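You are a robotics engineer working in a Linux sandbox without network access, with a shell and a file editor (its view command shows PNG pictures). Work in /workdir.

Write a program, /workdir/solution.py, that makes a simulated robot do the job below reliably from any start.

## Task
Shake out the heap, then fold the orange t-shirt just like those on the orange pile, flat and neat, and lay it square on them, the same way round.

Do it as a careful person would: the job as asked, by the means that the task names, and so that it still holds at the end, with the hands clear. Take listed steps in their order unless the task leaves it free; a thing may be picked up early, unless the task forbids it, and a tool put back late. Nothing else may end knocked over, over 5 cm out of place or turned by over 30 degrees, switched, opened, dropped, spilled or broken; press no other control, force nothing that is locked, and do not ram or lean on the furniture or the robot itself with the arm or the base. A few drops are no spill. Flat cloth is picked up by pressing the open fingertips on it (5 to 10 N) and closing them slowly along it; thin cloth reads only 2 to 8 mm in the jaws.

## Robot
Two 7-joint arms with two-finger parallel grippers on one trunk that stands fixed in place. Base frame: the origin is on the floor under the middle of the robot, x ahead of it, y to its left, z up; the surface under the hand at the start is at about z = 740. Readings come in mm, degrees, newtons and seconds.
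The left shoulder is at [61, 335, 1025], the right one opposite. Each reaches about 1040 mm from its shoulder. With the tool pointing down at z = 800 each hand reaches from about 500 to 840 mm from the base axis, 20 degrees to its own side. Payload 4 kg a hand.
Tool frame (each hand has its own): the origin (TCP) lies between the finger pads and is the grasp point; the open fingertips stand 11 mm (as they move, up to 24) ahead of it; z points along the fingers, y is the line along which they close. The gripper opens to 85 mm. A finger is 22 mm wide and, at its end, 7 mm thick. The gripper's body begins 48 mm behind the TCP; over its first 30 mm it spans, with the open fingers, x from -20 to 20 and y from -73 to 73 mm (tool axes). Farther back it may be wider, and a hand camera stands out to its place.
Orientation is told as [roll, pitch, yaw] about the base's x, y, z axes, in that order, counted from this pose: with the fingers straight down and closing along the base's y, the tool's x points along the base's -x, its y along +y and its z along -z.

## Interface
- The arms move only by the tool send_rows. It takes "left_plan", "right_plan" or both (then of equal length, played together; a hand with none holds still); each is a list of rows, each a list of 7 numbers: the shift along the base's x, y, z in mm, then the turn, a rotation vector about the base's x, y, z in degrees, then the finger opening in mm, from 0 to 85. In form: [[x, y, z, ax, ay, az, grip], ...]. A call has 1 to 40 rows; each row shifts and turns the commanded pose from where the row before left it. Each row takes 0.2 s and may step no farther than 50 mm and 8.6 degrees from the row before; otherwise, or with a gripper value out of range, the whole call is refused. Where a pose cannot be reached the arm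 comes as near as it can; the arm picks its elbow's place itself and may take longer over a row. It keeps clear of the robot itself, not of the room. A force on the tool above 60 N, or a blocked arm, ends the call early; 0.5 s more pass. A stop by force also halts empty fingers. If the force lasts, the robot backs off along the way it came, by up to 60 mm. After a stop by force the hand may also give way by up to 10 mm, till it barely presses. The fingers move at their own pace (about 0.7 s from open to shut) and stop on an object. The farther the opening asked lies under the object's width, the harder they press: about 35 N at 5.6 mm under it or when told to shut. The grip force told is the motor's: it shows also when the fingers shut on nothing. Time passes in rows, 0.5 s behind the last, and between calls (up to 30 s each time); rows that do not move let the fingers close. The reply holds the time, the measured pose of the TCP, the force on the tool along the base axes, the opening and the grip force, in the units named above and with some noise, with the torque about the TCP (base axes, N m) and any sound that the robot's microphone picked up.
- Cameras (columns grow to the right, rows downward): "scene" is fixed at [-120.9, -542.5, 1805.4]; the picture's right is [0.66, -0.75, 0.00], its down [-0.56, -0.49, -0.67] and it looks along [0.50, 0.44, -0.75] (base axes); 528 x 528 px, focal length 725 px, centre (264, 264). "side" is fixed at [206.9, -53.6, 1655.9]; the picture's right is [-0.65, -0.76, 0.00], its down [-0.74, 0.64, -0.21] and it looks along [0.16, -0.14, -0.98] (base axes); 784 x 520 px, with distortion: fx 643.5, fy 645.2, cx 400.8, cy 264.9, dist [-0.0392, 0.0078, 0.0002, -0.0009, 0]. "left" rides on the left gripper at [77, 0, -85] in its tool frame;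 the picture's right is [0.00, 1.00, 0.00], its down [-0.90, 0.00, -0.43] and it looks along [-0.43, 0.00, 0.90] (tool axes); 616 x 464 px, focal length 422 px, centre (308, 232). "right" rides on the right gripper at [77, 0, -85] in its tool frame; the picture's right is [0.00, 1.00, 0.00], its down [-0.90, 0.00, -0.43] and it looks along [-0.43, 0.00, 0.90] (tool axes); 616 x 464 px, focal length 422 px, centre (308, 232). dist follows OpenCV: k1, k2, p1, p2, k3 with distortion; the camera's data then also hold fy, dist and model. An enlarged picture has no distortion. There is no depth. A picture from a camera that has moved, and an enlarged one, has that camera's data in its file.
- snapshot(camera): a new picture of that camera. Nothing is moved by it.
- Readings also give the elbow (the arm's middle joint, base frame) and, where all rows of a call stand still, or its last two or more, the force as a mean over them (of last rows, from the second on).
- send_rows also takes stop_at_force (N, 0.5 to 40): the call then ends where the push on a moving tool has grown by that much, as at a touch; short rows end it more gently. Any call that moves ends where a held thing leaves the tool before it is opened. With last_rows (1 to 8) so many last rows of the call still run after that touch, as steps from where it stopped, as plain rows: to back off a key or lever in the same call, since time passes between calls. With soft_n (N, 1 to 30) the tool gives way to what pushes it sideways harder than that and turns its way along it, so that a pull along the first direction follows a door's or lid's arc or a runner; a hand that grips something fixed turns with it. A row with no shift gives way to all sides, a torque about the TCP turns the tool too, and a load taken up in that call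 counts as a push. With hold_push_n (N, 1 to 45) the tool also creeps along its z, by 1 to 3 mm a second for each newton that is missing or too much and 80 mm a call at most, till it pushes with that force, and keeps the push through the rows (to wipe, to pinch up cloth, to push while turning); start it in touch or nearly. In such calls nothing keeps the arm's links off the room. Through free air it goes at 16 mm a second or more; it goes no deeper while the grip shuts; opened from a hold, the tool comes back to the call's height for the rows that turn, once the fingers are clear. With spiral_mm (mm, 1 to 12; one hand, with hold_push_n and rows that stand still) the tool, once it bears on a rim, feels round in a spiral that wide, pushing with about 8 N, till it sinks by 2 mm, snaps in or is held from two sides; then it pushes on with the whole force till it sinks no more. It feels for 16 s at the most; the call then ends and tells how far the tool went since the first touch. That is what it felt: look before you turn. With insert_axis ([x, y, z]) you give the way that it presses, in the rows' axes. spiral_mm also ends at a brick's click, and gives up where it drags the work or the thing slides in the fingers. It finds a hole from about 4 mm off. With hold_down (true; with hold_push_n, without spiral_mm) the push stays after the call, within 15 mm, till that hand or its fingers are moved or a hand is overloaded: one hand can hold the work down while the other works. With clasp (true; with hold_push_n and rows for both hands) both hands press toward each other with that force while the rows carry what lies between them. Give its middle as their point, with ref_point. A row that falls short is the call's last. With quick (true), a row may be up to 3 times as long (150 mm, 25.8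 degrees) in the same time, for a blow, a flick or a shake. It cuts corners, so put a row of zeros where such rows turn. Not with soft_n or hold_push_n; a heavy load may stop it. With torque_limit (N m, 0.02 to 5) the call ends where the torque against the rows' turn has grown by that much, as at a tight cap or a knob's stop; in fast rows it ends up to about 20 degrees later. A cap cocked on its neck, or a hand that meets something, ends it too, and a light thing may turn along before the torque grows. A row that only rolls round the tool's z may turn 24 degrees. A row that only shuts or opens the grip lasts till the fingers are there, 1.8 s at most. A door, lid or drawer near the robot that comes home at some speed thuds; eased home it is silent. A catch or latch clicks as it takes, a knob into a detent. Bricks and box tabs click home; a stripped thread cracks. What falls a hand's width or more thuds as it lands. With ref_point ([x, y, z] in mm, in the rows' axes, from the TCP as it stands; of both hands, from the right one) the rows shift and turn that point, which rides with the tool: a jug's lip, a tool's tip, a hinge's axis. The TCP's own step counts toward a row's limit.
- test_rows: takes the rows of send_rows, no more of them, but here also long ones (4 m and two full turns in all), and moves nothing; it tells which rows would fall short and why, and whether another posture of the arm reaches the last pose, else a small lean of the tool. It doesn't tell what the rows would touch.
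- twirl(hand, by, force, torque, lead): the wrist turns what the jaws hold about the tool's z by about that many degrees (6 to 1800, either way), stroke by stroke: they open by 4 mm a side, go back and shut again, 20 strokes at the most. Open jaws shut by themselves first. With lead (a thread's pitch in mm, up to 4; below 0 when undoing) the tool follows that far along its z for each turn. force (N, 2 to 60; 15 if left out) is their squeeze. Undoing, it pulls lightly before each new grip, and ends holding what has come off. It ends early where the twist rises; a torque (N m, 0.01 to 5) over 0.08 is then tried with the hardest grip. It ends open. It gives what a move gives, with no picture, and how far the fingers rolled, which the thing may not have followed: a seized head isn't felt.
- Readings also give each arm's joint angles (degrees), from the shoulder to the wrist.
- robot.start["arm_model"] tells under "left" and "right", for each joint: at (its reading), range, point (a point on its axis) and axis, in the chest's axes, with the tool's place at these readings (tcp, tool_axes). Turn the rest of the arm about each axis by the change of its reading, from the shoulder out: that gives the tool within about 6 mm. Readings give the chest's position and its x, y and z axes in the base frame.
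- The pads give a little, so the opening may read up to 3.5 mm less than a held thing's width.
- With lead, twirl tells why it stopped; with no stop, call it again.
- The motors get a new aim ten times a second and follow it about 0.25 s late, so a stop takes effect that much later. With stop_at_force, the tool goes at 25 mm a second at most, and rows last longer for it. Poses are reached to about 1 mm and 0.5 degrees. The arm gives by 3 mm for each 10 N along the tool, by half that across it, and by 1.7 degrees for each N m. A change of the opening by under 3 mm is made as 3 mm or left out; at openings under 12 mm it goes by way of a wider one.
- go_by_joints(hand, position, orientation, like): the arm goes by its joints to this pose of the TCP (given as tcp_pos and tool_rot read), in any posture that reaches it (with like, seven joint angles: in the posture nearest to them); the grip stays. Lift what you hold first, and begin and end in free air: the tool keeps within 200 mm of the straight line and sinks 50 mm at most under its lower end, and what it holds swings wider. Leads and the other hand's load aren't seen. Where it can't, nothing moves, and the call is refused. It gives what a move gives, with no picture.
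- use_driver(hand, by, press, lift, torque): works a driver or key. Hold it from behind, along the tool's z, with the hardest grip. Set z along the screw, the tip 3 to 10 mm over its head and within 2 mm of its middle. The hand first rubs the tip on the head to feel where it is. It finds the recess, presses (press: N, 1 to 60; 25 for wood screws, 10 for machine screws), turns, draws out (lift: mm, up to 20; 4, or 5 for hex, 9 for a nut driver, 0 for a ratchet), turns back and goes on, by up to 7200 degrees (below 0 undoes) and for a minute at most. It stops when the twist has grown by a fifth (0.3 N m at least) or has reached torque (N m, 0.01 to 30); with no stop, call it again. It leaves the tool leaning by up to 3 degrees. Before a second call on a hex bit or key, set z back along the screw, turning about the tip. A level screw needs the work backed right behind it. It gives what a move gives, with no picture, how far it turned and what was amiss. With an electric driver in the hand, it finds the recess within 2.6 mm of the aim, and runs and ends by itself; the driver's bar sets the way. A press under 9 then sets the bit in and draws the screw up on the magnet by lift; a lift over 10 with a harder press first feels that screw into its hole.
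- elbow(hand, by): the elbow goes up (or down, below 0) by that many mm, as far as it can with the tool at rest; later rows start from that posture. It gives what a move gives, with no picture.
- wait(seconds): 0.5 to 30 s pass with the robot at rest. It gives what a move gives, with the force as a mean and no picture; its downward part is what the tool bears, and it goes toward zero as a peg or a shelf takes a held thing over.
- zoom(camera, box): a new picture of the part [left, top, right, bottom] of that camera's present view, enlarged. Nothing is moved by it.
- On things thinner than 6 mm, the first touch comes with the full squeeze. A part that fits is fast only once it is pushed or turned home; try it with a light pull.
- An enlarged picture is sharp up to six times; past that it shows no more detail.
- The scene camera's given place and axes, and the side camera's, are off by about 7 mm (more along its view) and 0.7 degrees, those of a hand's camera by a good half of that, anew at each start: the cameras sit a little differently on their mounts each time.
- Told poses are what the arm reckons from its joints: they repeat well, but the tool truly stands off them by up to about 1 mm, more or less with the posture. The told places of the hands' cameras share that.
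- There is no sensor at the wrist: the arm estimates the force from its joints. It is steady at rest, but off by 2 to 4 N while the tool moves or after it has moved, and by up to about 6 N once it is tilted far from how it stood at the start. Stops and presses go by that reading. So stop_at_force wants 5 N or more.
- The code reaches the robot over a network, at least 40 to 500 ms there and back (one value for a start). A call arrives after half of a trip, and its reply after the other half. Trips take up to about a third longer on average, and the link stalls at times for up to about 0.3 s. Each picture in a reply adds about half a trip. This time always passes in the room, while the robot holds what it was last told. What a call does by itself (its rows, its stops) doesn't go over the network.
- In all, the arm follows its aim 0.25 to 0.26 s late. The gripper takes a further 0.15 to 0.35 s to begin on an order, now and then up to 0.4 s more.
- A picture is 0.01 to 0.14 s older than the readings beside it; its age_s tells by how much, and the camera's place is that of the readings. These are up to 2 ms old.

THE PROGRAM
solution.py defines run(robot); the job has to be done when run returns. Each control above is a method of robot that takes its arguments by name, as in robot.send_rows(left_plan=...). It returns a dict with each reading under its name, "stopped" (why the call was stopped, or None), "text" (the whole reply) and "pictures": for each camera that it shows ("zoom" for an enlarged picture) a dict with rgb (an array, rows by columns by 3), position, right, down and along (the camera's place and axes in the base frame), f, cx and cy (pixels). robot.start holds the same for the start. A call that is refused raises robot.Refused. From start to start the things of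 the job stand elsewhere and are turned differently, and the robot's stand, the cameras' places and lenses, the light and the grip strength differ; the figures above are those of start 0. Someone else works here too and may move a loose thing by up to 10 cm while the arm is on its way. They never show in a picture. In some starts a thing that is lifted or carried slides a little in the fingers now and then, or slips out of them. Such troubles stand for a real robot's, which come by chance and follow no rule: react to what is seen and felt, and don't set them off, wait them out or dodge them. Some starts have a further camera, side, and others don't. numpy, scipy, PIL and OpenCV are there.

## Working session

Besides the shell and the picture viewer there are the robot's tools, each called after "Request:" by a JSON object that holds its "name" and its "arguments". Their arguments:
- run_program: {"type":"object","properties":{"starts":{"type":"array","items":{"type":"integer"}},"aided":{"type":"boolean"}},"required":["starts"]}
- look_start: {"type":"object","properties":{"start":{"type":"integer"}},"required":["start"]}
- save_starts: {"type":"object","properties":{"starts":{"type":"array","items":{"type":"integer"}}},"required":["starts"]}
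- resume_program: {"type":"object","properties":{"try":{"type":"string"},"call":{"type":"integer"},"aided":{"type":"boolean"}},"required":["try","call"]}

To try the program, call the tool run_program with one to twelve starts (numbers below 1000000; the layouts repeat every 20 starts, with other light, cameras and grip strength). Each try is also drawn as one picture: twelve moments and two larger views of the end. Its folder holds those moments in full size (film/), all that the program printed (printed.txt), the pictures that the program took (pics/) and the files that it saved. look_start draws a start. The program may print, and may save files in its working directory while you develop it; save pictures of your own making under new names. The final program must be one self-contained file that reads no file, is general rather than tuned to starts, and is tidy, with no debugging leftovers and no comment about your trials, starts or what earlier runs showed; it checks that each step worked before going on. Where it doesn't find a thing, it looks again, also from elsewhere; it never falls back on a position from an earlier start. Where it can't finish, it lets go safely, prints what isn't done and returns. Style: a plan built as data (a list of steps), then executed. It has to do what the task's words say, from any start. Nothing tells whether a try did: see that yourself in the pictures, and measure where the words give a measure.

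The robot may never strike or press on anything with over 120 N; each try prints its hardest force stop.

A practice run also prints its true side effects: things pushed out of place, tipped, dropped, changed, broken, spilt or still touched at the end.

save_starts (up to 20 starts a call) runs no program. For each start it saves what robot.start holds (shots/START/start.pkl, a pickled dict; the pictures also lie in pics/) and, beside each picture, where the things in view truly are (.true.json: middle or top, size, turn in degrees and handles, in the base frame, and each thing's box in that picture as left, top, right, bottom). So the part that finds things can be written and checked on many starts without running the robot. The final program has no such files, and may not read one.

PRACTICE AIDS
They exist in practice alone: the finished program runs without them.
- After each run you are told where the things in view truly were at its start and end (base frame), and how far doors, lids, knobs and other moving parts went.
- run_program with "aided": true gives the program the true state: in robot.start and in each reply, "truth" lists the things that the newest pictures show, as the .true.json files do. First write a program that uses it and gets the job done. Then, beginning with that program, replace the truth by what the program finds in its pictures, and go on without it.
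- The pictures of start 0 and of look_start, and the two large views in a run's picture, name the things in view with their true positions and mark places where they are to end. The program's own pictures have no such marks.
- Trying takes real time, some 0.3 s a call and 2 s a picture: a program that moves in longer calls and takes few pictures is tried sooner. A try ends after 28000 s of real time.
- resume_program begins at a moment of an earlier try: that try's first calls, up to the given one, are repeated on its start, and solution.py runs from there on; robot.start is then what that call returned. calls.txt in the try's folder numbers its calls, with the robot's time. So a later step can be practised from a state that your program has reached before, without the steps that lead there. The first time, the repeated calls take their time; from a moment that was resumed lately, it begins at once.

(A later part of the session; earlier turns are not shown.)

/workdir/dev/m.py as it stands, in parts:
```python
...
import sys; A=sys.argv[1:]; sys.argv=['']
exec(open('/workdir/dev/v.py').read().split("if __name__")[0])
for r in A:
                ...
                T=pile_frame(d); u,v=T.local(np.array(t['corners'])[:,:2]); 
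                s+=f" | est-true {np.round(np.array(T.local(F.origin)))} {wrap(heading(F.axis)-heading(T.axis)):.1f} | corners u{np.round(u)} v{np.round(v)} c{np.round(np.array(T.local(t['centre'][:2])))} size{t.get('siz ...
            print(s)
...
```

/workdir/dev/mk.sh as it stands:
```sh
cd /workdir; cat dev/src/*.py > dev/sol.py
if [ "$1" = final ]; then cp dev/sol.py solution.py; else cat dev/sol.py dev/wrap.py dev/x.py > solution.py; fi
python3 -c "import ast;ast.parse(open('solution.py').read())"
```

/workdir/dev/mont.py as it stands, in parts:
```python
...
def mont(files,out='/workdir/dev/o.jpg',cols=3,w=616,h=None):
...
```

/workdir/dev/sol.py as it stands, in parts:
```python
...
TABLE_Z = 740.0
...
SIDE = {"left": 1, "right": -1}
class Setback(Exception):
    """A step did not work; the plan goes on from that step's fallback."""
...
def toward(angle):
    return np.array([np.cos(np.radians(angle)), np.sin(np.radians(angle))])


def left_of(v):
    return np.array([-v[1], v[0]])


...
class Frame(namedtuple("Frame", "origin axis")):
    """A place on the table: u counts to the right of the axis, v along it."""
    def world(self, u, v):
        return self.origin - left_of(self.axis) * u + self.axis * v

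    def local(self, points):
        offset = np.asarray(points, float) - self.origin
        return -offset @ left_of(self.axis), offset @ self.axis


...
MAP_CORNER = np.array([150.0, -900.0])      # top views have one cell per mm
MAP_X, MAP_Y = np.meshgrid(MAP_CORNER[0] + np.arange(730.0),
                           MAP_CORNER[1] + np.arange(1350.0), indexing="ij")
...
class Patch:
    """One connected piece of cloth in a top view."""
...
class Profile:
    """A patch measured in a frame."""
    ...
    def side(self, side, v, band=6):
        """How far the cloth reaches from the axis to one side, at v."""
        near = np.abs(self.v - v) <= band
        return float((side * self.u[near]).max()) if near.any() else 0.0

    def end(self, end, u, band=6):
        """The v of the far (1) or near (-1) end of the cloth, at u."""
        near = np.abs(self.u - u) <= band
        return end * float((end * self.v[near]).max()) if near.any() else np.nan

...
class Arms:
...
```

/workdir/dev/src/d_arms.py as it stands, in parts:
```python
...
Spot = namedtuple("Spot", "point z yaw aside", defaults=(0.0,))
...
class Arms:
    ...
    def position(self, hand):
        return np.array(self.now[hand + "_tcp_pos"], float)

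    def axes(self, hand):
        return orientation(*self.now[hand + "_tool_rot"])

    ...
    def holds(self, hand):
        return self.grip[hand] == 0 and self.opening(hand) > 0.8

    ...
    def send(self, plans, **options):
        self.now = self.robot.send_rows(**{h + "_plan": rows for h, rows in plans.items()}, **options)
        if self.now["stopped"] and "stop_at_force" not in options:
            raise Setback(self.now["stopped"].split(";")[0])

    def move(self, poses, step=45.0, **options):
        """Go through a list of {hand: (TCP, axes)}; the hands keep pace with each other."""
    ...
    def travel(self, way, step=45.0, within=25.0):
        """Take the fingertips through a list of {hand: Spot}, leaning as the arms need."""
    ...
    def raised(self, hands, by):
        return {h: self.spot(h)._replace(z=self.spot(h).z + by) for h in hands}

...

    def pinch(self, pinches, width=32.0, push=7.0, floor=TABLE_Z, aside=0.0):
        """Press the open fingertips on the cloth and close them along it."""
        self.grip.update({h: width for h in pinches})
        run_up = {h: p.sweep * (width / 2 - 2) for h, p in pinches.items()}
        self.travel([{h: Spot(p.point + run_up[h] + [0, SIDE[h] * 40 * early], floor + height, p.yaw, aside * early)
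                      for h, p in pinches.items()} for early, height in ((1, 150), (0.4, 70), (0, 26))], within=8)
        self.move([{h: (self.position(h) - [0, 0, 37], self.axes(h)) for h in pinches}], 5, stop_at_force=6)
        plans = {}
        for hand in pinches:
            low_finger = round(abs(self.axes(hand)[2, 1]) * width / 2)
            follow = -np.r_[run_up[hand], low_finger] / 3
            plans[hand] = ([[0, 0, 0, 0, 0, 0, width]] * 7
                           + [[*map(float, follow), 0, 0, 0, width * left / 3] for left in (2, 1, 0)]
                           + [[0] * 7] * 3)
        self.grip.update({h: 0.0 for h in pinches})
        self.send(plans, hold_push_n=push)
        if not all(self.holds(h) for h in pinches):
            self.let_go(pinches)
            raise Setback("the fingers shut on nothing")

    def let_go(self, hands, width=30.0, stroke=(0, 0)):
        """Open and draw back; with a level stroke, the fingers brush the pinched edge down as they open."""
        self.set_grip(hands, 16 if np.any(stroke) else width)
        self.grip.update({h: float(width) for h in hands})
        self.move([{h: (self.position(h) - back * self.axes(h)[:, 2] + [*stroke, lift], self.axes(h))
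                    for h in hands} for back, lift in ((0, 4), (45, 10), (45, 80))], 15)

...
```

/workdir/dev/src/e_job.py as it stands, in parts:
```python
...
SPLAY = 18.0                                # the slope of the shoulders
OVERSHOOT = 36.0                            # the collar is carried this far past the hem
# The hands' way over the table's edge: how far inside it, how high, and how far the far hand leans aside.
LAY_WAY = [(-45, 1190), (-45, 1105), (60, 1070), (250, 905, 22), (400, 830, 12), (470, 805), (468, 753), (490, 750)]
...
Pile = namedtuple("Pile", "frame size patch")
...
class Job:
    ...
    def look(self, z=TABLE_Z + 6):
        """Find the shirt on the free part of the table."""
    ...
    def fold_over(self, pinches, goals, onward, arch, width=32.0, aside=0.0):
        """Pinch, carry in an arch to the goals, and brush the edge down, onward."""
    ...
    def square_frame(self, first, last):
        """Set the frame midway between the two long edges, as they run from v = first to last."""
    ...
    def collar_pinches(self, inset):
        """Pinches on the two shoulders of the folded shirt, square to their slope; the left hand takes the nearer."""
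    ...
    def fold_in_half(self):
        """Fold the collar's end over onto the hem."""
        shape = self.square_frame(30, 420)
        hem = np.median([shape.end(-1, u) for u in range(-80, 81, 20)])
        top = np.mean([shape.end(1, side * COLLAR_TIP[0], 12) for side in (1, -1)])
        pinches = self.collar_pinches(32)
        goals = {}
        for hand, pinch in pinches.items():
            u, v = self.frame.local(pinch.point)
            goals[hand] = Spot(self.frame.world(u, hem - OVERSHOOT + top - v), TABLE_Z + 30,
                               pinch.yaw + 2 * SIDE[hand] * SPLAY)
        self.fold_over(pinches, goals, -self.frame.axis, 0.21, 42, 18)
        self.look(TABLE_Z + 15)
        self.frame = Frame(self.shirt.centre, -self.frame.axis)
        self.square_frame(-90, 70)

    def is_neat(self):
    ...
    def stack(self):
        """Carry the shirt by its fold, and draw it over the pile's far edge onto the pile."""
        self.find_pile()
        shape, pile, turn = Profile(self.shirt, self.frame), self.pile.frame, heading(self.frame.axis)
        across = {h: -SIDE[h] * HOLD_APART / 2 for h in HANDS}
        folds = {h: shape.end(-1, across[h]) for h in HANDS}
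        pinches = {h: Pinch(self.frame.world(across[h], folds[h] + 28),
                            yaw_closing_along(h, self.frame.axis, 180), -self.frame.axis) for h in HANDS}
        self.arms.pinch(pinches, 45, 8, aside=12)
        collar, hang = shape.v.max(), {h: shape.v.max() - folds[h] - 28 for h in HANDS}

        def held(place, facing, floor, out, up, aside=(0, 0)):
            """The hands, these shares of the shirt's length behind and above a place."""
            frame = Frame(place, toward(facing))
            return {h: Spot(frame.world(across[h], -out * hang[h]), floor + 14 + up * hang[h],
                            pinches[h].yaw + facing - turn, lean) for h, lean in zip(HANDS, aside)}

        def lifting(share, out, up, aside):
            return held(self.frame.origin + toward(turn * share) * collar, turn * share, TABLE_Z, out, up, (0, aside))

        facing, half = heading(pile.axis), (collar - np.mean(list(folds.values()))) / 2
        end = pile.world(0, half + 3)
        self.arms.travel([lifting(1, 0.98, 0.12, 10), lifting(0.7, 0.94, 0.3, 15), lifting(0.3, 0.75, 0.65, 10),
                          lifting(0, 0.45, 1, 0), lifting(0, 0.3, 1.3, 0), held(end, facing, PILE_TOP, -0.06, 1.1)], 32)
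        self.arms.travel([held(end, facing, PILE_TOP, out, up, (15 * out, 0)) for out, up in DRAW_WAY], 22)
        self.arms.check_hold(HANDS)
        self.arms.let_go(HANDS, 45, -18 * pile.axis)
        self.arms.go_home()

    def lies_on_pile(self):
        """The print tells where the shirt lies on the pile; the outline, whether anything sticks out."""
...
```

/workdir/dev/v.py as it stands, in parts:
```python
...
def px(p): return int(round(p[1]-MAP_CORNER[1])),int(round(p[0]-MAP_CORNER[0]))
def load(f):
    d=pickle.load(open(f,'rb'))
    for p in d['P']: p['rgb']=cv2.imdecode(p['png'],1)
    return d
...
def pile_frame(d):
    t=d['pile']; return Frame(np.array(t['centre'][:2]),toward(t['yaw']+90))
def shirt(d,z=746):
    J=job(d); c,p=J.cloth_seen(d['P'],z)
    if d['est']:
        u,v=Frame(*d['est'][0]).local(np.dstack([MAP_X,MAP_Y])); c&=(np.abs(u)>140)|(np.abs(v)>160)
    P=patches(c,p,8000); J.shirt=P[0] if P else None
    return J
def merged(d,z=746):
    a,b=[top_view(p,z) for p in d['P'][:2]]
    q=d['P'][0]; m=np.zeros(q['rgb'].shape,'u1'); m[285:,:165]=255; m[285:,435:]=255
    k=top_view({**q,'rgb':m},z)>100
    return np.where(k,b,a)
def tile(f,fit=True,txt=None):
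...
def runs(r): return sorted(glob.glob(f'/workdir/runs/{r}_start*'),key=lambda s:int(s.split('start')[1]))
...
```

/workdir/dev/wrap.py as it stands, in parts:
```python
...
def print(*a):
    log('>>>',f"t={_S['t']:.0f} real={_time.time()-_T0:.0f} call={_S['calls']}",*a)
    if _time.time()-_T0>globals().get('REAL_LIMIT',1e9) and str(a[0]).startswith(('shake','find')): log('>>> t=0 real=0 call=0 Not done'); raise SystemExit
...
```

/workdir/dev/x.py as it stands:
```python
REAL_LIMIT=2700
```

View /workdir/dev/o.jpg

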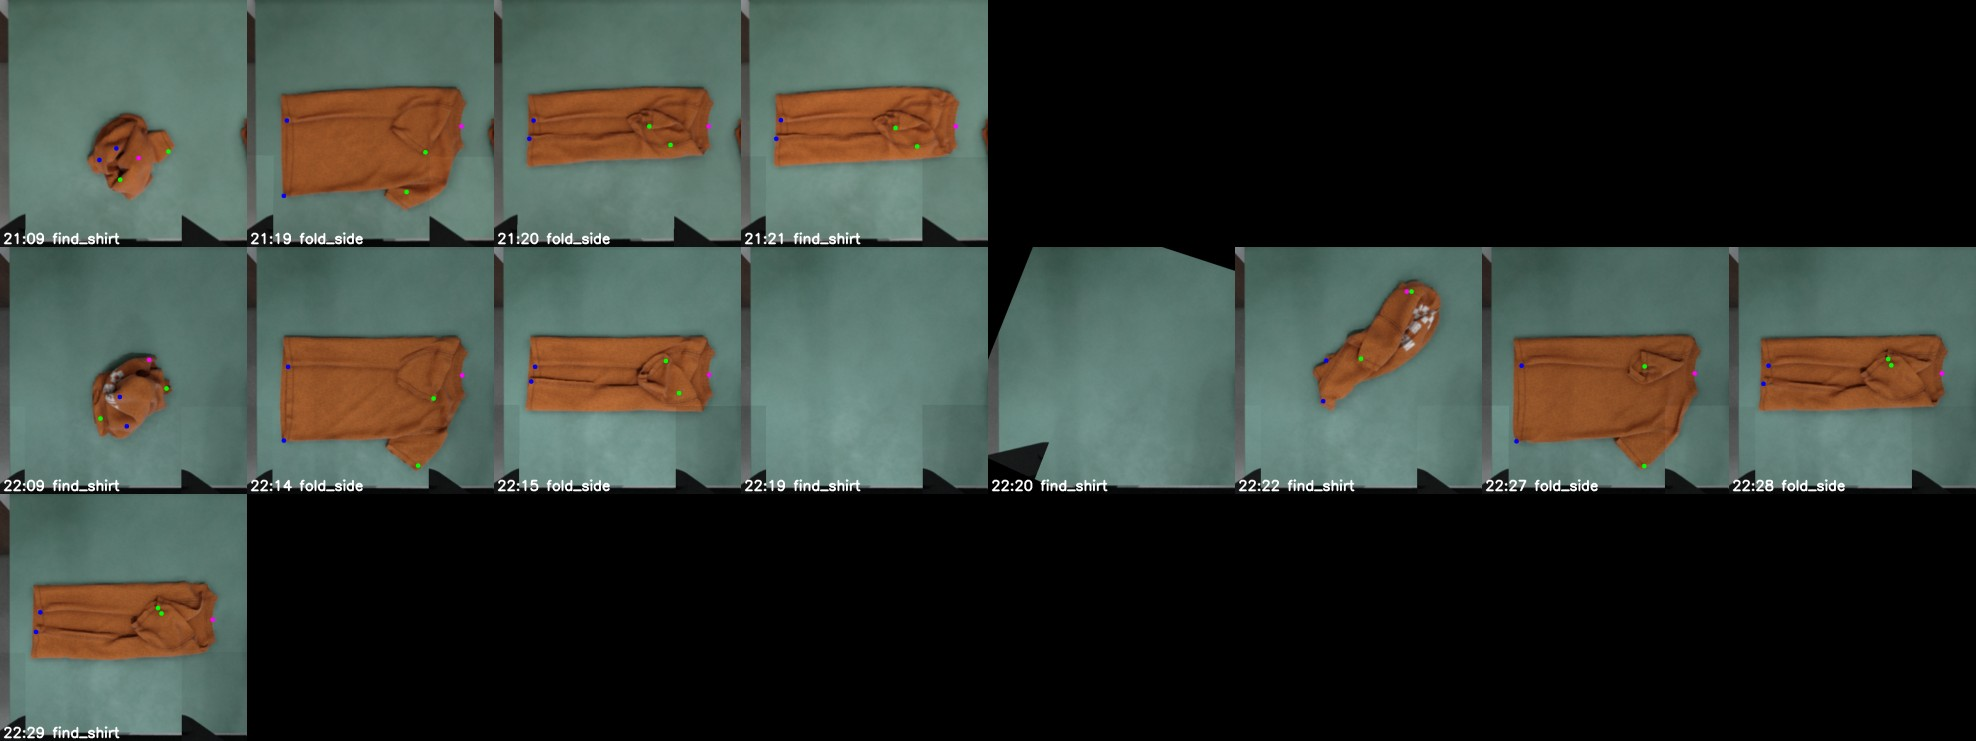

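```bash
cd /workdir; python3 - <<'E'
import re
p='dev/src/d_arms.py'; s=open(p).read()
a=s.index("    def pinch(self"); b=s.index("    def let_go(")
s=s[:a]+'''    def close_on(self, pinches, width, push, floor, approach):
        """Come down by a list of (shift to the own side, height, lean), press, and shut the fingers along the cloth."""
        self.grip.update({h: width for h in pinches})
        run_up = {h: p.sweep * (width / 2 - 2) for h, p in pinches.items()}
        self.travel([{h: Spot(p.point + run_up[h] + [0, SIDE[h] * shift], floor + height, p.yaw, aside)
                      for h, p in pinches.items()} for shift, height, aside in approach + [(0, 26, 0)]], within=8)
        self.move([{h: (self.position(h) - [0, 0, 37], self.axes(h)) for h in pinches}], 5, stop_at_force=6)
        plans = {}
        for hand in pinches:
            low_finger = round(abs(self.axes(hand)[2, 1]) * width / 2)
            follow = -np.r_[run_up[hand], low_finger] / 3
            plans[hand] = ([[0, 0, 0, 0, 0, 0, width]] * 7
                           + [[*map(float, follow), 0, 0, 0, width * left / 3] for left in (2, 1, 0)]
                           + [[0] * 7] * 3)
        self.grip.update({h: 0.0 for h in pinches})
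        self.send(plans, hold_push_n=push)

    def pinch(self, pinches, width=32.0, push=7.0, floor=TABLE_Z, aside=0.0):
        """Pinch up cloth; a hand that gets none tries again, a little to either side."""
        self.close_on(pinches, width, push, floor, [(40, 150, aside), (16, 70, 0.4 * aside)])
        for nudge in (7, -7):
            empty = {h: p._replace(point=p.point + nudge * toward(p.yaw + 90))
                     for h, p in pinches.items() if not self.holds(h)}
            if empty:
                self.travel([self.raised(empty, 35)])
                self.close_on(empty, width, 10.0, floor, [(0, 50, 0)])
        if not all(self.holds(h) for h in pinches):
            self.let_go(pinches)
            raise Setback("the fingers shut on nothing")

'''+s[b:]
open(p,'w').write(s)
E
python3 - <<'E'
import pickle
for s,n in ((32,15),(20,22),(22,15),(23,17)):
    import glob
    d=pickle.load(open(glob.glob(f'/workdir/runs/032_start{s}/L{n}_*')[0],'rb')); print(s,d['name'],d['call'],d['yl'],d['frame'],d['est'],d['err'])
E
cat dev/mont.py; sed -n 160,200p runs/032_start32/calls.txt | cut -c1-100
```

```text
32 fold_side 165 286.0 (array([490.57902374, 215.21752656]), array([ 0.00621783, -0.99998067])) ((array([ 384.01116943, -469.82785034]), array([0.9988007 , 0.04896082])), array([206.93782043, 228.15744019])) {'left': array([-1.58017973, -0.10833449]), 'right': array([-1.59374084, -1.55474649])}
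20 fold_side 300 244.0 (array([479.33209152, 173.94764974]), array([ 0.03007548, -0.99954763])) ((array([ 472.15725708, -493.27593994]), array([0.96296402, 0.26962992])), array([207.15280151, 229.72470093])) {'left': array([ 3.21432579, -0.02162064]), 'right': array([-2.63254212,  0.41572854])}
22 fold_side 175 196.0 (array([494.60327197, 122.00841258]), array([-0.01076787, -0.99994202])) ((array([ 374.3651123 , -554.49578857]), array([0.99109823, 0.1331326 ])), array([209.62467957, 231.47322083])) {'left': array([2.61228404, 1.87058534]), 'right': array([-2.91799487, -1.12118981])}
23 fold_side 208 196.0 (array([478.04399016, 123.69173881]), array([ 0.04241209, -0.9991002 ])) ((array([ 423.84246826, -546.2467041 ]), array([0.93632916, 0.35112348])), array([208.45028687, 230.80514526])) {'left': array([-6.82911687,  2.49087706]), 'right': array([-2.36352441, -2.75872038])}
import sys, cv2, numpy as np, os
def mont(files,out='/workdir/dev/o.jpg',cols=3,w=616,h=None):
    ims=[]
    for f in files:
        im=cv2.imread(f) if isinstance(f,str) else f
        if h is None: h=int(w*im.shape[0]/im.shape[1])
        k=min(w/im.shape[1],h/im.shape[0]); t=cv2.resize(im,None,fx=k,fy=k,interpolation=cv2.INTER_AREA)[:h,:w]
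        o=np.zeros((h,w,3),np.uint8); o[:t.shape[0],:t.shape[1]]=t
        if isinstance(f,str): cv2.putText(o,os.path.basename(f)[:-4],(4,14),0,.5,(0,255,255),1)
        ims.append(o)
    while len(ims)%cols: ims.append(np.zeros((h,w,3),np.uint8))
    cv2.imwrite(out,np.vstack([np.hstack(ims[i:i+cols]) for i in range(0,len(ims),cols)]),[cv2.IMWRITE_JPEG_QUALITY,90])
if __name__=='__main__':
    mont(sys.argv[3:],cols=int(sys.argv[1]),w=int(sys.argv[2]))
160 420.6 s send_rows
161 423.3 s send_rows
162 425.4 s send_rows
163 425.8 s snapshot
164 428.1 s send_rows
165 428.4 s snapshot
166 431.8 s send_rows
167 436.8 s send_rows
168 439.1 s send_rows
169 443.1 s send_rows
170 449.4 s send_rows
171 450.9 s send_rows
172 454.8 s send_rows
173 460.6 s send_rows
174 463.3 s send_rows
175 466.1 s send_rows
176 466.5 s snapshot
177 469.5 s send_rows
178 469.9 s snapshot
179 473.2 s send_rows
180 475.2 s send_rows
181 477.2 s send_rows
182 477.6 s snapshot
183 479.9 s send_rows
184 480.3 s snapshot
185 484.1 s send_rows
186 488.9 s send_rows
187 491.1 s send_rows
188 495.1 s send_rows
189 504.2 s send_rows
190 509.1 s send_rows
191 510.6 s send_rows
192 513.6 s send_rows
193 519.9 s send_rows
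194 525.5 s go_by_joints
195 527.5 s send_rows
196 529.4 s send_rows
197 529.8 s snapshot
198 532.0 s send_rows
199 532.4 s snapshot
200 536.3 s send_rows
```

```bash
cd /workdir; cat > dev/xstate.py <<'E'
STATES={431.8:(286.0,([490.579,215.2175],[0.00621783,-0.99998067]),([384.011,-469.828],[0.9988007,0.04896082]),{'left':[-1.58,-0.108],'right':[-1.594,-1.555]}),
 'b':(244.0,([479.332,173.948],[0.03007548,-0.99954763]),([472.157,-493.276],[0.96296402,0.26962992]),{'left':[3.214,-0.02],'right':[-2.63,0.416]}),
 'c':(196.0,([494.603,122.008],[-0.01076787,-0.99994202]),([374.365,-554.496],[0.99109823,0.1331326]),{'left':[2.61,1.87],'right':[-2.92,-1.12]}),
 'd':(196.0,([478.044,123.692],[0.04241209,-0.9991002]),([423.842,-546.247],[0.93632916,0.35112348]),{'left':[-6.83,2.49],'right':[-2.36,-2.76]})}
def restore(R,key):
    yl,fr,pl,err=STATES[key]; J=Job(R); J.table_left=yl; J.frame=Frame(*map(np.array,fr)); F=Frame(*map(np.array,pl))
    ring=np.array([F.world(a*104,b*115)-MAP_CORNER for a,b in((1,1),(1,-1),(-1,-1),(-1,1))])[:,None,::-1].astype(np.int32)
    J.pile=Pile(F,np.array([208.,231.]),Patch(ring,np.zeros(MAP_X.shape,bool))); J.arms.sight_error={h:np.array(e) for h,e in err.items()}
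    Job.find_pile=lambda s:None
    return J
def peek(J,name,point,half=110):
    p=J.arms.robot.start['pictures']['scene'] if 'scene' in J.arms.robot.start.get('pictures',{}) else J.arms.robot.snapshot(camera='scene')['pictures']['scene']
    o=np.array(point)-p['position']; c=o@p['right']/(o@p['along'])*p['f']+p['cx']; r=o@p['down']/(o@p['along'])*p['f']+p['cy']
    c=np.clip(c,half,528-half); r=np.clip(r,half,528-half)
    z=J.arms.robot.zoom(camera='scene',box=[int(c-half),int(r-half),int(c+half),int(r+half)])['pictures']['zoom']; cv2.imwrite(name+'.png',z['rgb'][:,:,::-1])
E
cat dev/xstate.py > dev/x.py; cat >> dev/x.py <<'E'
def _run(R):
    J=restore(R,431.8); J.look(TABLE_Z+8); J.fold_in_half(); print('neat',J.is_neat())
    tr=Arms.travel; n=[0]
    def travel(s,way,*a,**k):
        import sys
        if sys._getframe(1).f_code.co_name!='stack': return tr(s,way,*a,**k)
        for i in range(0,len(way),2):
            tr(s,way[i:i+2],*a,**k); n[0]+=1
            c=(s.position('left')+s.position('right'))/2; c[2]=max(c[2]-110,780); peek(J,f'peek{n[0]}',c,90)
    Arms.travel=travel
    J.stack(); print('pile',J.lies_on_pile())
E
bash dev/mk.sh
```

```text
(no output)
```

Request:
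{"name": "resume_program", "arguments": {"try": "032_start32", "call": 166, "aided": true}}

```text
start 32: the program ran to its end; ended at 549 s after 50 calls; force stops 0; side effects: none; picture: runs/033_start32/film.png
truly, at the start (base frame, mm): orange t-shirt middle [418.0, -38.0, 775.0], its own corners (two of the hem, then the upper outer ends) [[499.0, -42.0, 742.0], [423.0, -61.0, 741.0], [401.0, 60.0, 741.0], [479.0, -111.0, 743.0]], the middle of its top edge [327.0, 15.0, 741.0], 17% lying open; folded orange t-shirt middle [383.0, -469.0, 771.0], turned -85.0 degrees; folded orange t-shirt middle [395.0, -461.0, 750.0], turned -88.0 degrees
truly, at the end (base frame, mm): orange t-shirt middle [386.0, -468.0, 794.0], its own corners (two of the hem, then the upper outer ends) [[485.0, -465.0, 789.0], [490.0, -508.0, 789.0], [448.0, -425.0, 794.0], [392.0, -499.0, 787.0]], the middle of its top edge [504.0, -441.0, 787.0], 27% lying open; folded orange t-shirt middle [383.0, -469.0, 771.0], turned -85.0 degrees; folded orange t-shirt middle [395.0, -461.0, 750.0], turned -88.0 degrees; yellow plug middle [439.0, -849.0, 745.0], turned -90.0 degrees
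truly, parts that move: door lever turns from 0 (shut) to 40 (open) degrees: -0 at the start, -0 to -0 on the way, -0 at the end
t 548.6
```

```bash
cd /workdir; python3 dev/m.py 033; cat > dev/e.py <<'E'
# python3 dev/e.py RUN... : package, peeks, final
import sys; A=sys.argv[1:]; sys.argv=['']
exec(open('/workdir/dev/v.py').read().split("if __name__")[0])
def pack(f):
    dd=load(f); J=shirt(dd,755); o=np.ascontiguousarray(merged(dd,755).clip(0,255).astype('u1')[:,:,::-1])
    if dd['truth']:
        for p,c in zip(dd['truth']['own_corners']+[dd['truth']['neck']],[(255,0,0)]*2+[(0,255,0)]*2+[(255,0,255)]): cv2.circle(o,px(p),3,c,-1)
    o=np.pad(o,((200,200),(200,200),(0,0))); a,b=px(J.shirt.centre); o=np.ascontiguousarray(np.rot90(cv2.resize(o[b:b+400,a:a+400][::-1,::-1],(640,640)),-1))
    cv2.putText(o,f"{re.search(r'/(\d+)_start',f)[1]} {re.search(r'start(\d+)',f)[1]}:{re.search(r'/L(\d+)',f)[1]}",(8,630),0,1.2,(255,255,255),3); return o
T=[]; cols=int(A.pop(0)) if len(A[0])<3 else 4
for r in A:
    for d in runs(r):
        for f in sorted(glob.glob(d+'/L*')):
            if 'in_half' in f: T.append(pack(f))
            if 'lies_on' in f: T+=[cv2.resize(cv2.imread(g),(640,640)) for g in sorted(glob.glob(d+'/peek*.png'))]+[tile(f)]
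mont(T,cols=min(len(T),cols),w=min(640,1920//min(len(T),cols)))
E
python3 dev/e.py 033
```

```text
32:02 PACK 195x239 fill 0.88 v[-119,120] print [8. 2. 0.] w [191, 194, 188] | sizeNone hem v[98. 93.] neck [ -4. 112.] c[-3. -9.] top 783.0
32:03 PILE seen u[-108,100] v[-107,133] print [3. 5. 7.] | est-true [1. 1.] -2.2 | corners u[-92.  91. 104. -77.] v[-103. -101.  116.  129.] c[-1.  3.] sizeNone hem v[102. 103.] neck [-17. 123.] top 818.0
```

View /workdir/dev/o.jpg

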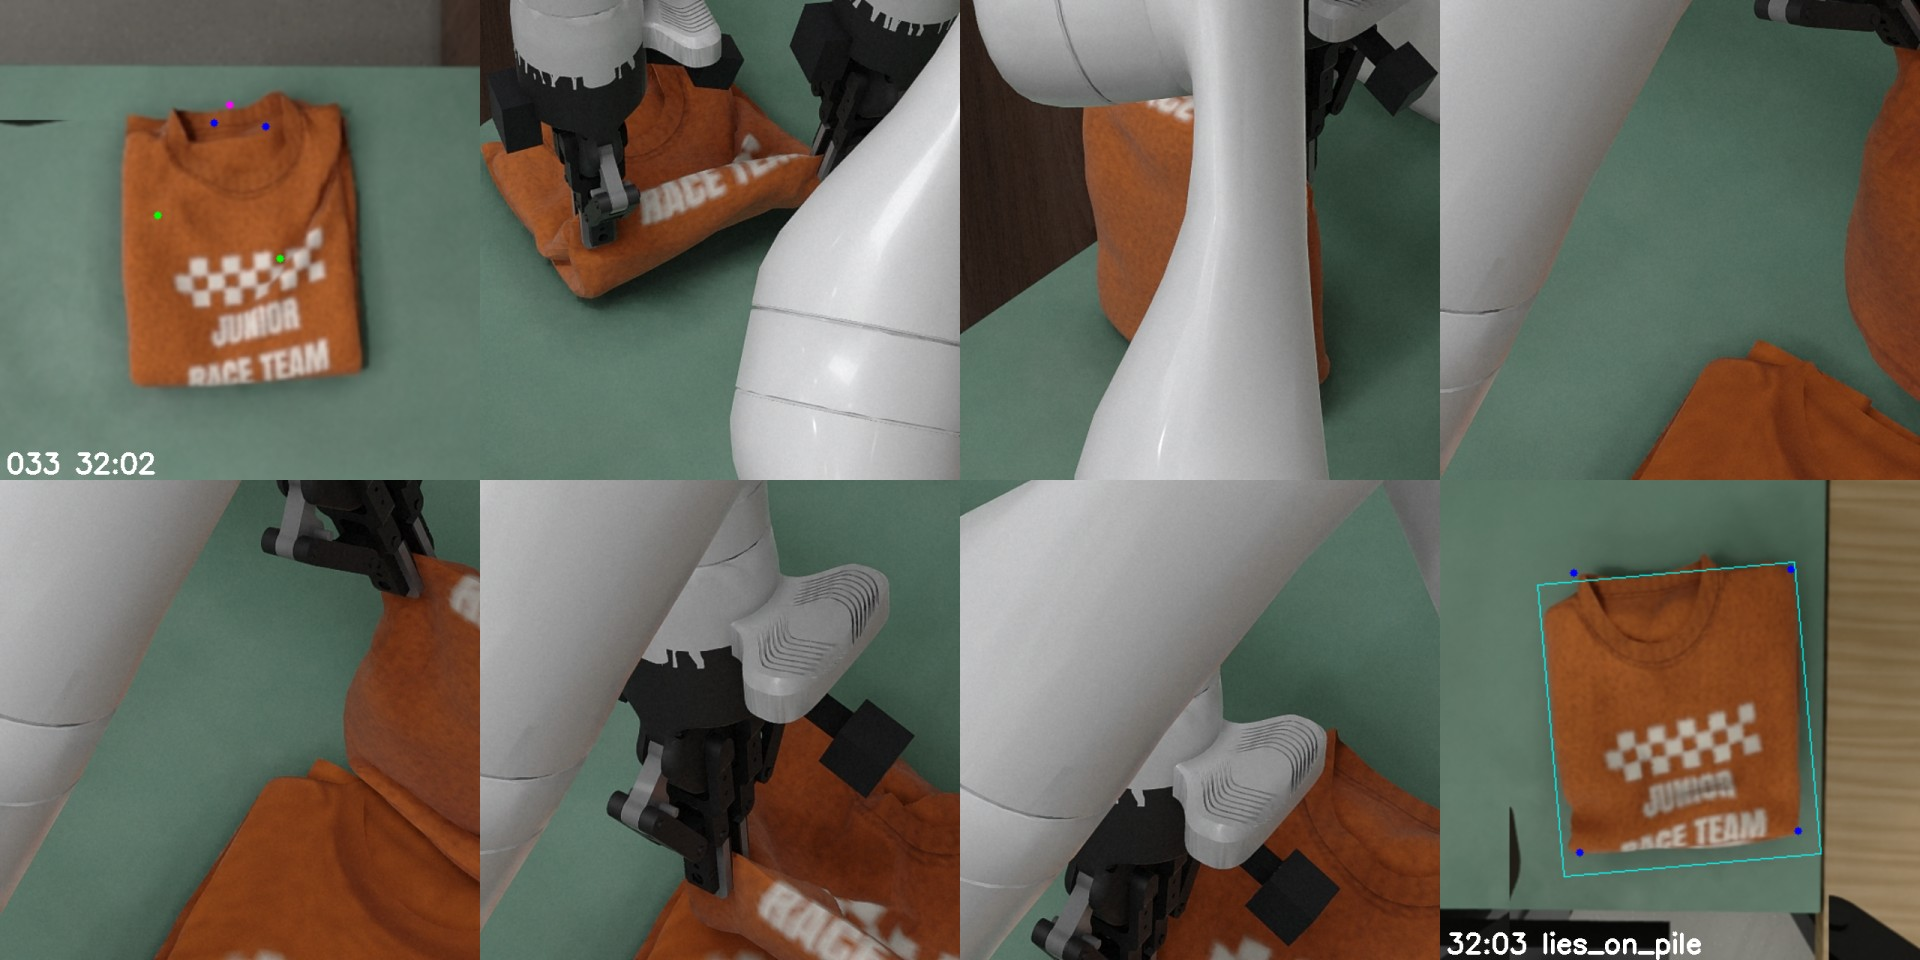

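```bash
cd /workdir; python3 - <<'E'
import sys; sys.argv=['']
exec(open('/workdir/dev/v.py').read().split("if __name__")[0])
for dd in runs('032')+runs('033'):
    Fs=sorted(glob.glob(dd+'/L*'))
    for k,f in enumerate(Fs):
        if 'in_half' in f:
            tag=f[-32:]
            d0=load(Fs[k-1]); J=shirt(d0,748); S=J.square_frame(30,420); F=J.frame; t=d0['truth']
            hem=np.array(t['own_corners'])[:2,:2]
            s=f"{tag} strip: neck u {F.local(t['neck'][:2])[0]:.0f} hem u {np.round(F.local(hem)[0])} v {np.round(F.local(hem)[1])} hemline {[round(S.end(-1,u)) for u in(-80,0,80)]} sh {[round(S.end(1,u)) for u in(-80,-52,52,80)]} w {[round(S.side(1,v)+S.side(-1,v)) for v in (20,230,400)]}"
            d=load(f); J2=shirt(d,755); S2=Profile(J2.shirt,F); t=d['truth']
            s+=f" | pack fold {[round(S2.end(1,u)) for u in(-80,80)]} neck {np.round(F.local(t['neck'][:2]))}"
            for g in Fs[k+1:k+7]:
                if 'lies_on' in g:
                    d=load(g); T=pile_frame(d); t=d['truth']; s+=f" | pile hem u {np.round(T.local(np.array(t['own_corners'])[:2,:2])[0])} neck u {T.local(t['neck'][:2])[0]:.0f}"; break
            print(s)
E
```

```text
032_start20/L23_fold_in_half.pkl strip: neck u 2 hem u [ 12. -23.] v [3. 6.] hemline [-6, -4, -8] sh [468, 481, 454, 449] w [189, 193, 188] | pack fold [178, 187] neck [  0. -41.] | pile hem u [-14.  67.] neck u -9
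032_start22/L16_fold_in_half.pkl strip: neck u 3 hem u [ 19. -18.] v [ 3. 13.] hemline [2, -3, -9] sh [461, 477, 471, 456] w [188, 185, 189] | pack fold [199, 195] neck [ -7. -20.] | pile hem u [-14.  39.] neck u -13
032_start23/L18_fold_in_half.pkl strip: neck u 3 hem u [ 10. -32.] v [-3.  6.] hemline [-1, -1, -7] sh [462, 478, 474, 464] w [185, 173, 170] | pack fold [199, 200] neck [  6. -23.] | pile hem u [-32.  46.] neck u -20
032_start25/L17_fold_in_half.pkl strip: neck u 3 hem u [  2. -22.] v [3. 5.] hemline [-2, -2, -9] sh [455, 469, 461, 449] w [179, 177, 176] | pack fold [193, 187] neck [  3. -37.]
032_start25/L25_fold_in_half.pkl strip: neck u 11 hem u [ 16. -16.] v [5. 4.] hemline [-4, -4, -5] sh [456, 471, 468, 462] w [181, 176, 171] | pack fold [190, 188] neck [  8. -35.]
032_start26/L19_fold_in_half.pkl strip: neck u 3 hem u [ 22. -22.] v [ 4. 12.] hemline [-1, -2, -8] sh [460, 475, 466, 453] w [183, 198, 183] | pack fold [187, 185] neck [ -4. -24.] | pile hem u [-19.  59.] neck u -29
032_start30/L21_fold_in_half.pkl strip: neck u -4 hem u [ 11. -35.] v [-5.  7.] hemline [-1, -2, -7] sh [458, 467, 471, 455] w [188, 198, 196] | pack fold [196, 192] neck [  3. -29.] | pile hem u [ 4. 55.] neck u -7
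032_start32/L16_fold_in_half.pkl strip: neck u 2 hem u [ 19. -24.] v [-0.  5.] hemline [-3, -4, -11] sh [461, 474, 464, 453] w [181, 184, 181] | pack fold [193, 202] neck [  5. -33.] | pile hem u [-3. 45.] neck u -23
032_start33/L18_fold_in_half.pkl strip: neck u 6 hem u [ 16. -18.] v [12. 17.] hemline [-3, -4, -9] sh [453, 471, 466, 453] w [178, 199, 192] | pack fold [194, 193] neck [ 6. 22.] | pile hem u [-27.  65.] neck u -14
032_start36/L26_fold_in_half.pkl strip: neck u 5 hem u [ 24. -26.] v [ 4. 15.] hemline [2, -1, -9] sh [465, 478, 468, 451] w [191, 179, 176] | pack fold [195, 198] neck [ 3. 11.]
032_start39/L20_fold_in_half.pkl strip: neck u -0 hem u [ 14. -32.] v [-6.  7.] hemline [-3, -5, -6] sh [460, 472, 459, 448] w [193, 193, 190] | pack fold [187, 186] neck [  2. -23.] | pile hem u [-9. 60.] neck u -14
033_start32/L02_fold_in_half.pkl strip: neck u 2 hem u [ 20. -23.] v [-0.  5.] hemline [-3, -4, -10] sh [460, 474, 464, 453] w [181, 183, 181] | pack fold [192, 198] neck [  6. -34.] | pile hem u [ 5. 48.] neck u -17
```

```bash
cd /workdir; python3 - <<'E'
p='dev/src/e_job.py'; s=open(p).read()
s=s.replace('''OVERSHOOT = 36.0                            # the collar is carried this far past the hem
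''','''SHORT_OF_HEM = {"left": 2.0, "right": 12.0}     # where the hands end when they fold the shirt in half
''')
a=s.index("        hem = np.median([shape.end(-1, u) for u in range(-80, 81, 20)])"); b=s.index("        self.fold_over(pinches, goals, -self.frame.axis")
s=s[:a]+'''        across = np.arange(-80, 81, 10)
        hem = np.polyfit(across, [shape.end(-1, u) for u in across], 1)
        pinches = self.collar_pinches(32)
        goals = {}
        for hand, pinch in pinches.items():
            u = self.frame.local(pinch.point)[0]
            goals[hand] = Spot(self.frame.world(u, np.polyval(hem, u) + SHORT_OF_HEM[hand]), TABLE_Z + 30,
                               pinch.yaw + 2 * SIDE[hand] * SPLAY)
'''+s[b:]
s=s.replace("end = pile.world(0, half + 3)","end = pile.world(0, half - 6)")
open(p,'w').write(s)
p='dev/m.py'; s=open(p).read()
s=s.replace("hem v{np.round(T.local(np.array(t['own_corners'])[:2,:2])[1])}","hem u,v{np.round(T.local(np.array(t['own_corners'])[:2,:2])).ravel()}").replace(" size{t.get('size')}","").replace("size{t.get('size')} ","")
open(p,'w').write(s)
E
cat dev/xstate.py > dev/x.py; cat >> dev/x.py <<'E'
def _run(R):
    J=restore(R,431.8); J.look(TABLE_Z+8); J.fold_in_half(); print('neat',J.is_neat())
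    J.stack(); print('pile',J.lies_on_pile())
E
bash dev/mk.sh
```

```text
(no output)
```

Request:
{"name": "resume_program", "arguments": {"try": "032_start32", "call": 166, "aided": true}}

```text
start 32: the program ran to its end; ended at 531 s after 34 calls; force stops 0; side effects: none; picture: runs/034_start32/film.png
truly, at the start (base frame, mm): orange t-shirt middle [418.0, -38.0, 775.0], its own corners (two of the hem, then the upper outer ends) [[499.0, -42.0, 742.0], [423.0, -61.0, 741.0], [401.0, 60.0, 741.0], [479.0, -111.0, 743.0]], the middle of its top edge [327.0, 15.0, 741.0], 17% lying open; folded orange t-shirt middle [383.0, -469.0, 771.0], turned -85.0 degrees; folded orange t-shirt middle [395.0, -461.0, 750.0], turned -88.0 degrees
truly, at the end (base frame, mm): orange t-shirt middle [382.0, -469.0, 794.0], its own corners (two of the hem, then the upper outer ends) [[488.0, -446.0, 796.0], [491.0, -504.0, 787.0], [450.0, -434.0, 804.0], [398.0, -493.0, 790.0]], the middle of its top edge [498.0, -450.0, 803.0], 27% lying open; folded orange t-shirt middle [383.0, -469.0, 771.0], turned -85.0 degrees; folded orange t-shirt middle [395.0, -461.0, 750.0], turned -88.0 degrees; yellow plug middle [439.0, -849.0, 745.0], turned -90.0 degrees
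truly, parts that move: door lever turns from 0 (shut) to 40 (open) degrees: -0 at the start, -0 to -0 on the way, -0 at the end
t 530.7
```

```bash
cd /workdir; python3 dev/m.py 034; python3 dev/e.py 034
```

```text
32:02 PACK 200x236 fill 0.89 v[-118,117] print [ 8. -8.  4.] w [197, 198, 190] | hem v[103.  98.] neck [ -5. 114.] c[ -3. -10.] top 779.0
32:03 PILE seen u[-112,111] v[-111,127] print [ 5. -7.  5.] | est-true [1. 1.] -2.2 | corners u[ -95.   90.  115. -111.] v[-104. -112.  101.   86.] c[-0. -1.] hem u,v[-14.  44. 107. 105.] neck [ -9. 116.] top 827.0
```

View /workdir/dev/o.jpg

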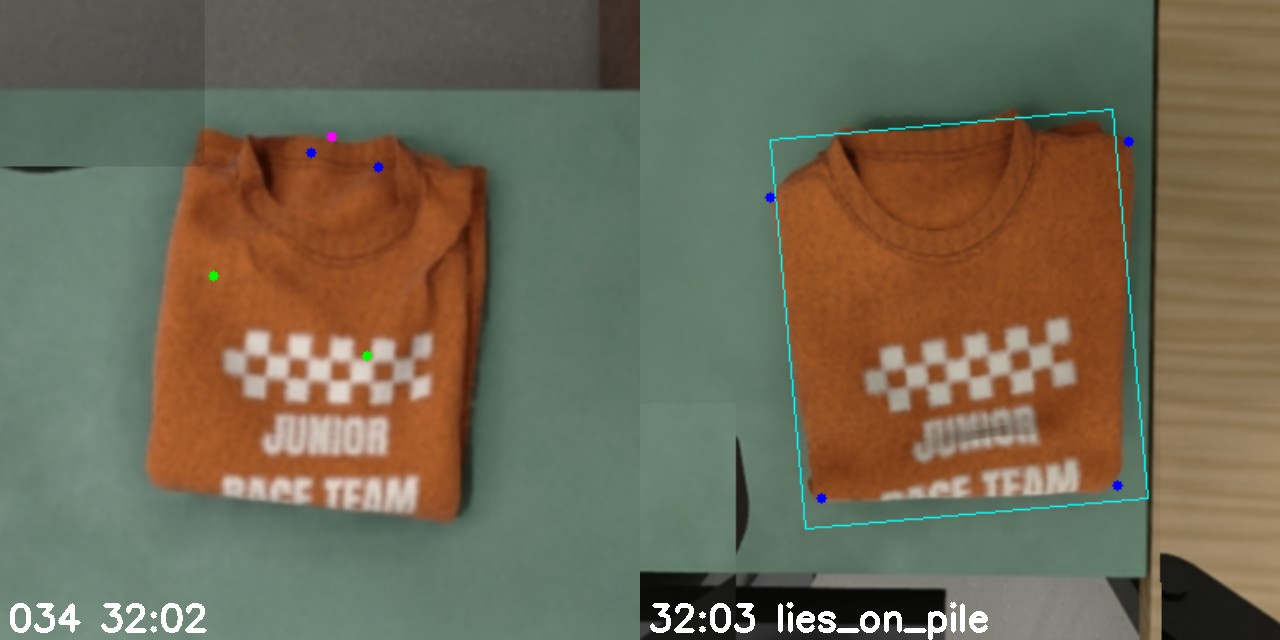

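```bash
cd /workdir; cat > dev/up.py <<'E'
import sys; A=sys.argv[1:]; sys.argv=['']
exec(open('/workdir/dev/v.py').read().split("if __name__")[0])
def upright(f,z,k=2):
    d=load(f); F=pile_frame(d) if d['pile'] else Frame(*d['est'][0]); o=merged(d,z).clip(0,255).astype('u1')[:,:,::-1]
    u,v=np.meshgrid((np.arange(320*k)+.5)/k-160,160-(np.arange(320*k)+.5)/k); W=F.origin-left_of(F.axis)*u[...,None]+F.axis*v[...,None]-MAP_CORNER
    o=cv2.remap(np.ascontiguousarray(o),W[...,1].astype('f4'),W[...,0].astype('f4'),cv2.INTER_CUBIC)
    cv2.rectangle(o,(int((160-107.5)*k),(160-122)*k),(int((160+107.5)*k),(160+122)*k),(255,255,0),1)
    if d['truth'] and 'lies' in f:
        for p,c in zip(d['truth']['own_corners'][:2]+[d['truth']['neck']],[(255,0,0)]*2+[(255,0,255)]):
            a,b=F.local(p[:2]); cv2.circle(o,(int((160+a)*k),int((160-b)*k)),4,c,-1)
    cv2.putText(o,f"{re.search(r'(\d+)_start',f)[1]} {re.search(r'start(\d+)',f)[1]}:{re.search(r'/L(\d+)',f)[1]}",(8,630),0,1,(255,255,255),2)
    return o
T=[]
for a in A:
    for f in sorted(glob.glob('runs/'+a if '/' in a else f'runs/{a}_start*/L*lies*')): T.append(upright(f,795 if 'lies' in f else 775))
c=min(len(T),3 if len(T)<7 else 4); mont(T,cols=c,w=min(640,1920//c))
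E
python3 dev/up.py 032_start20/L24* 032_start32/L17* 032_start39/L21* 034 032_start20/L25* 032_start39/L22*
```

```text
(no output)
```

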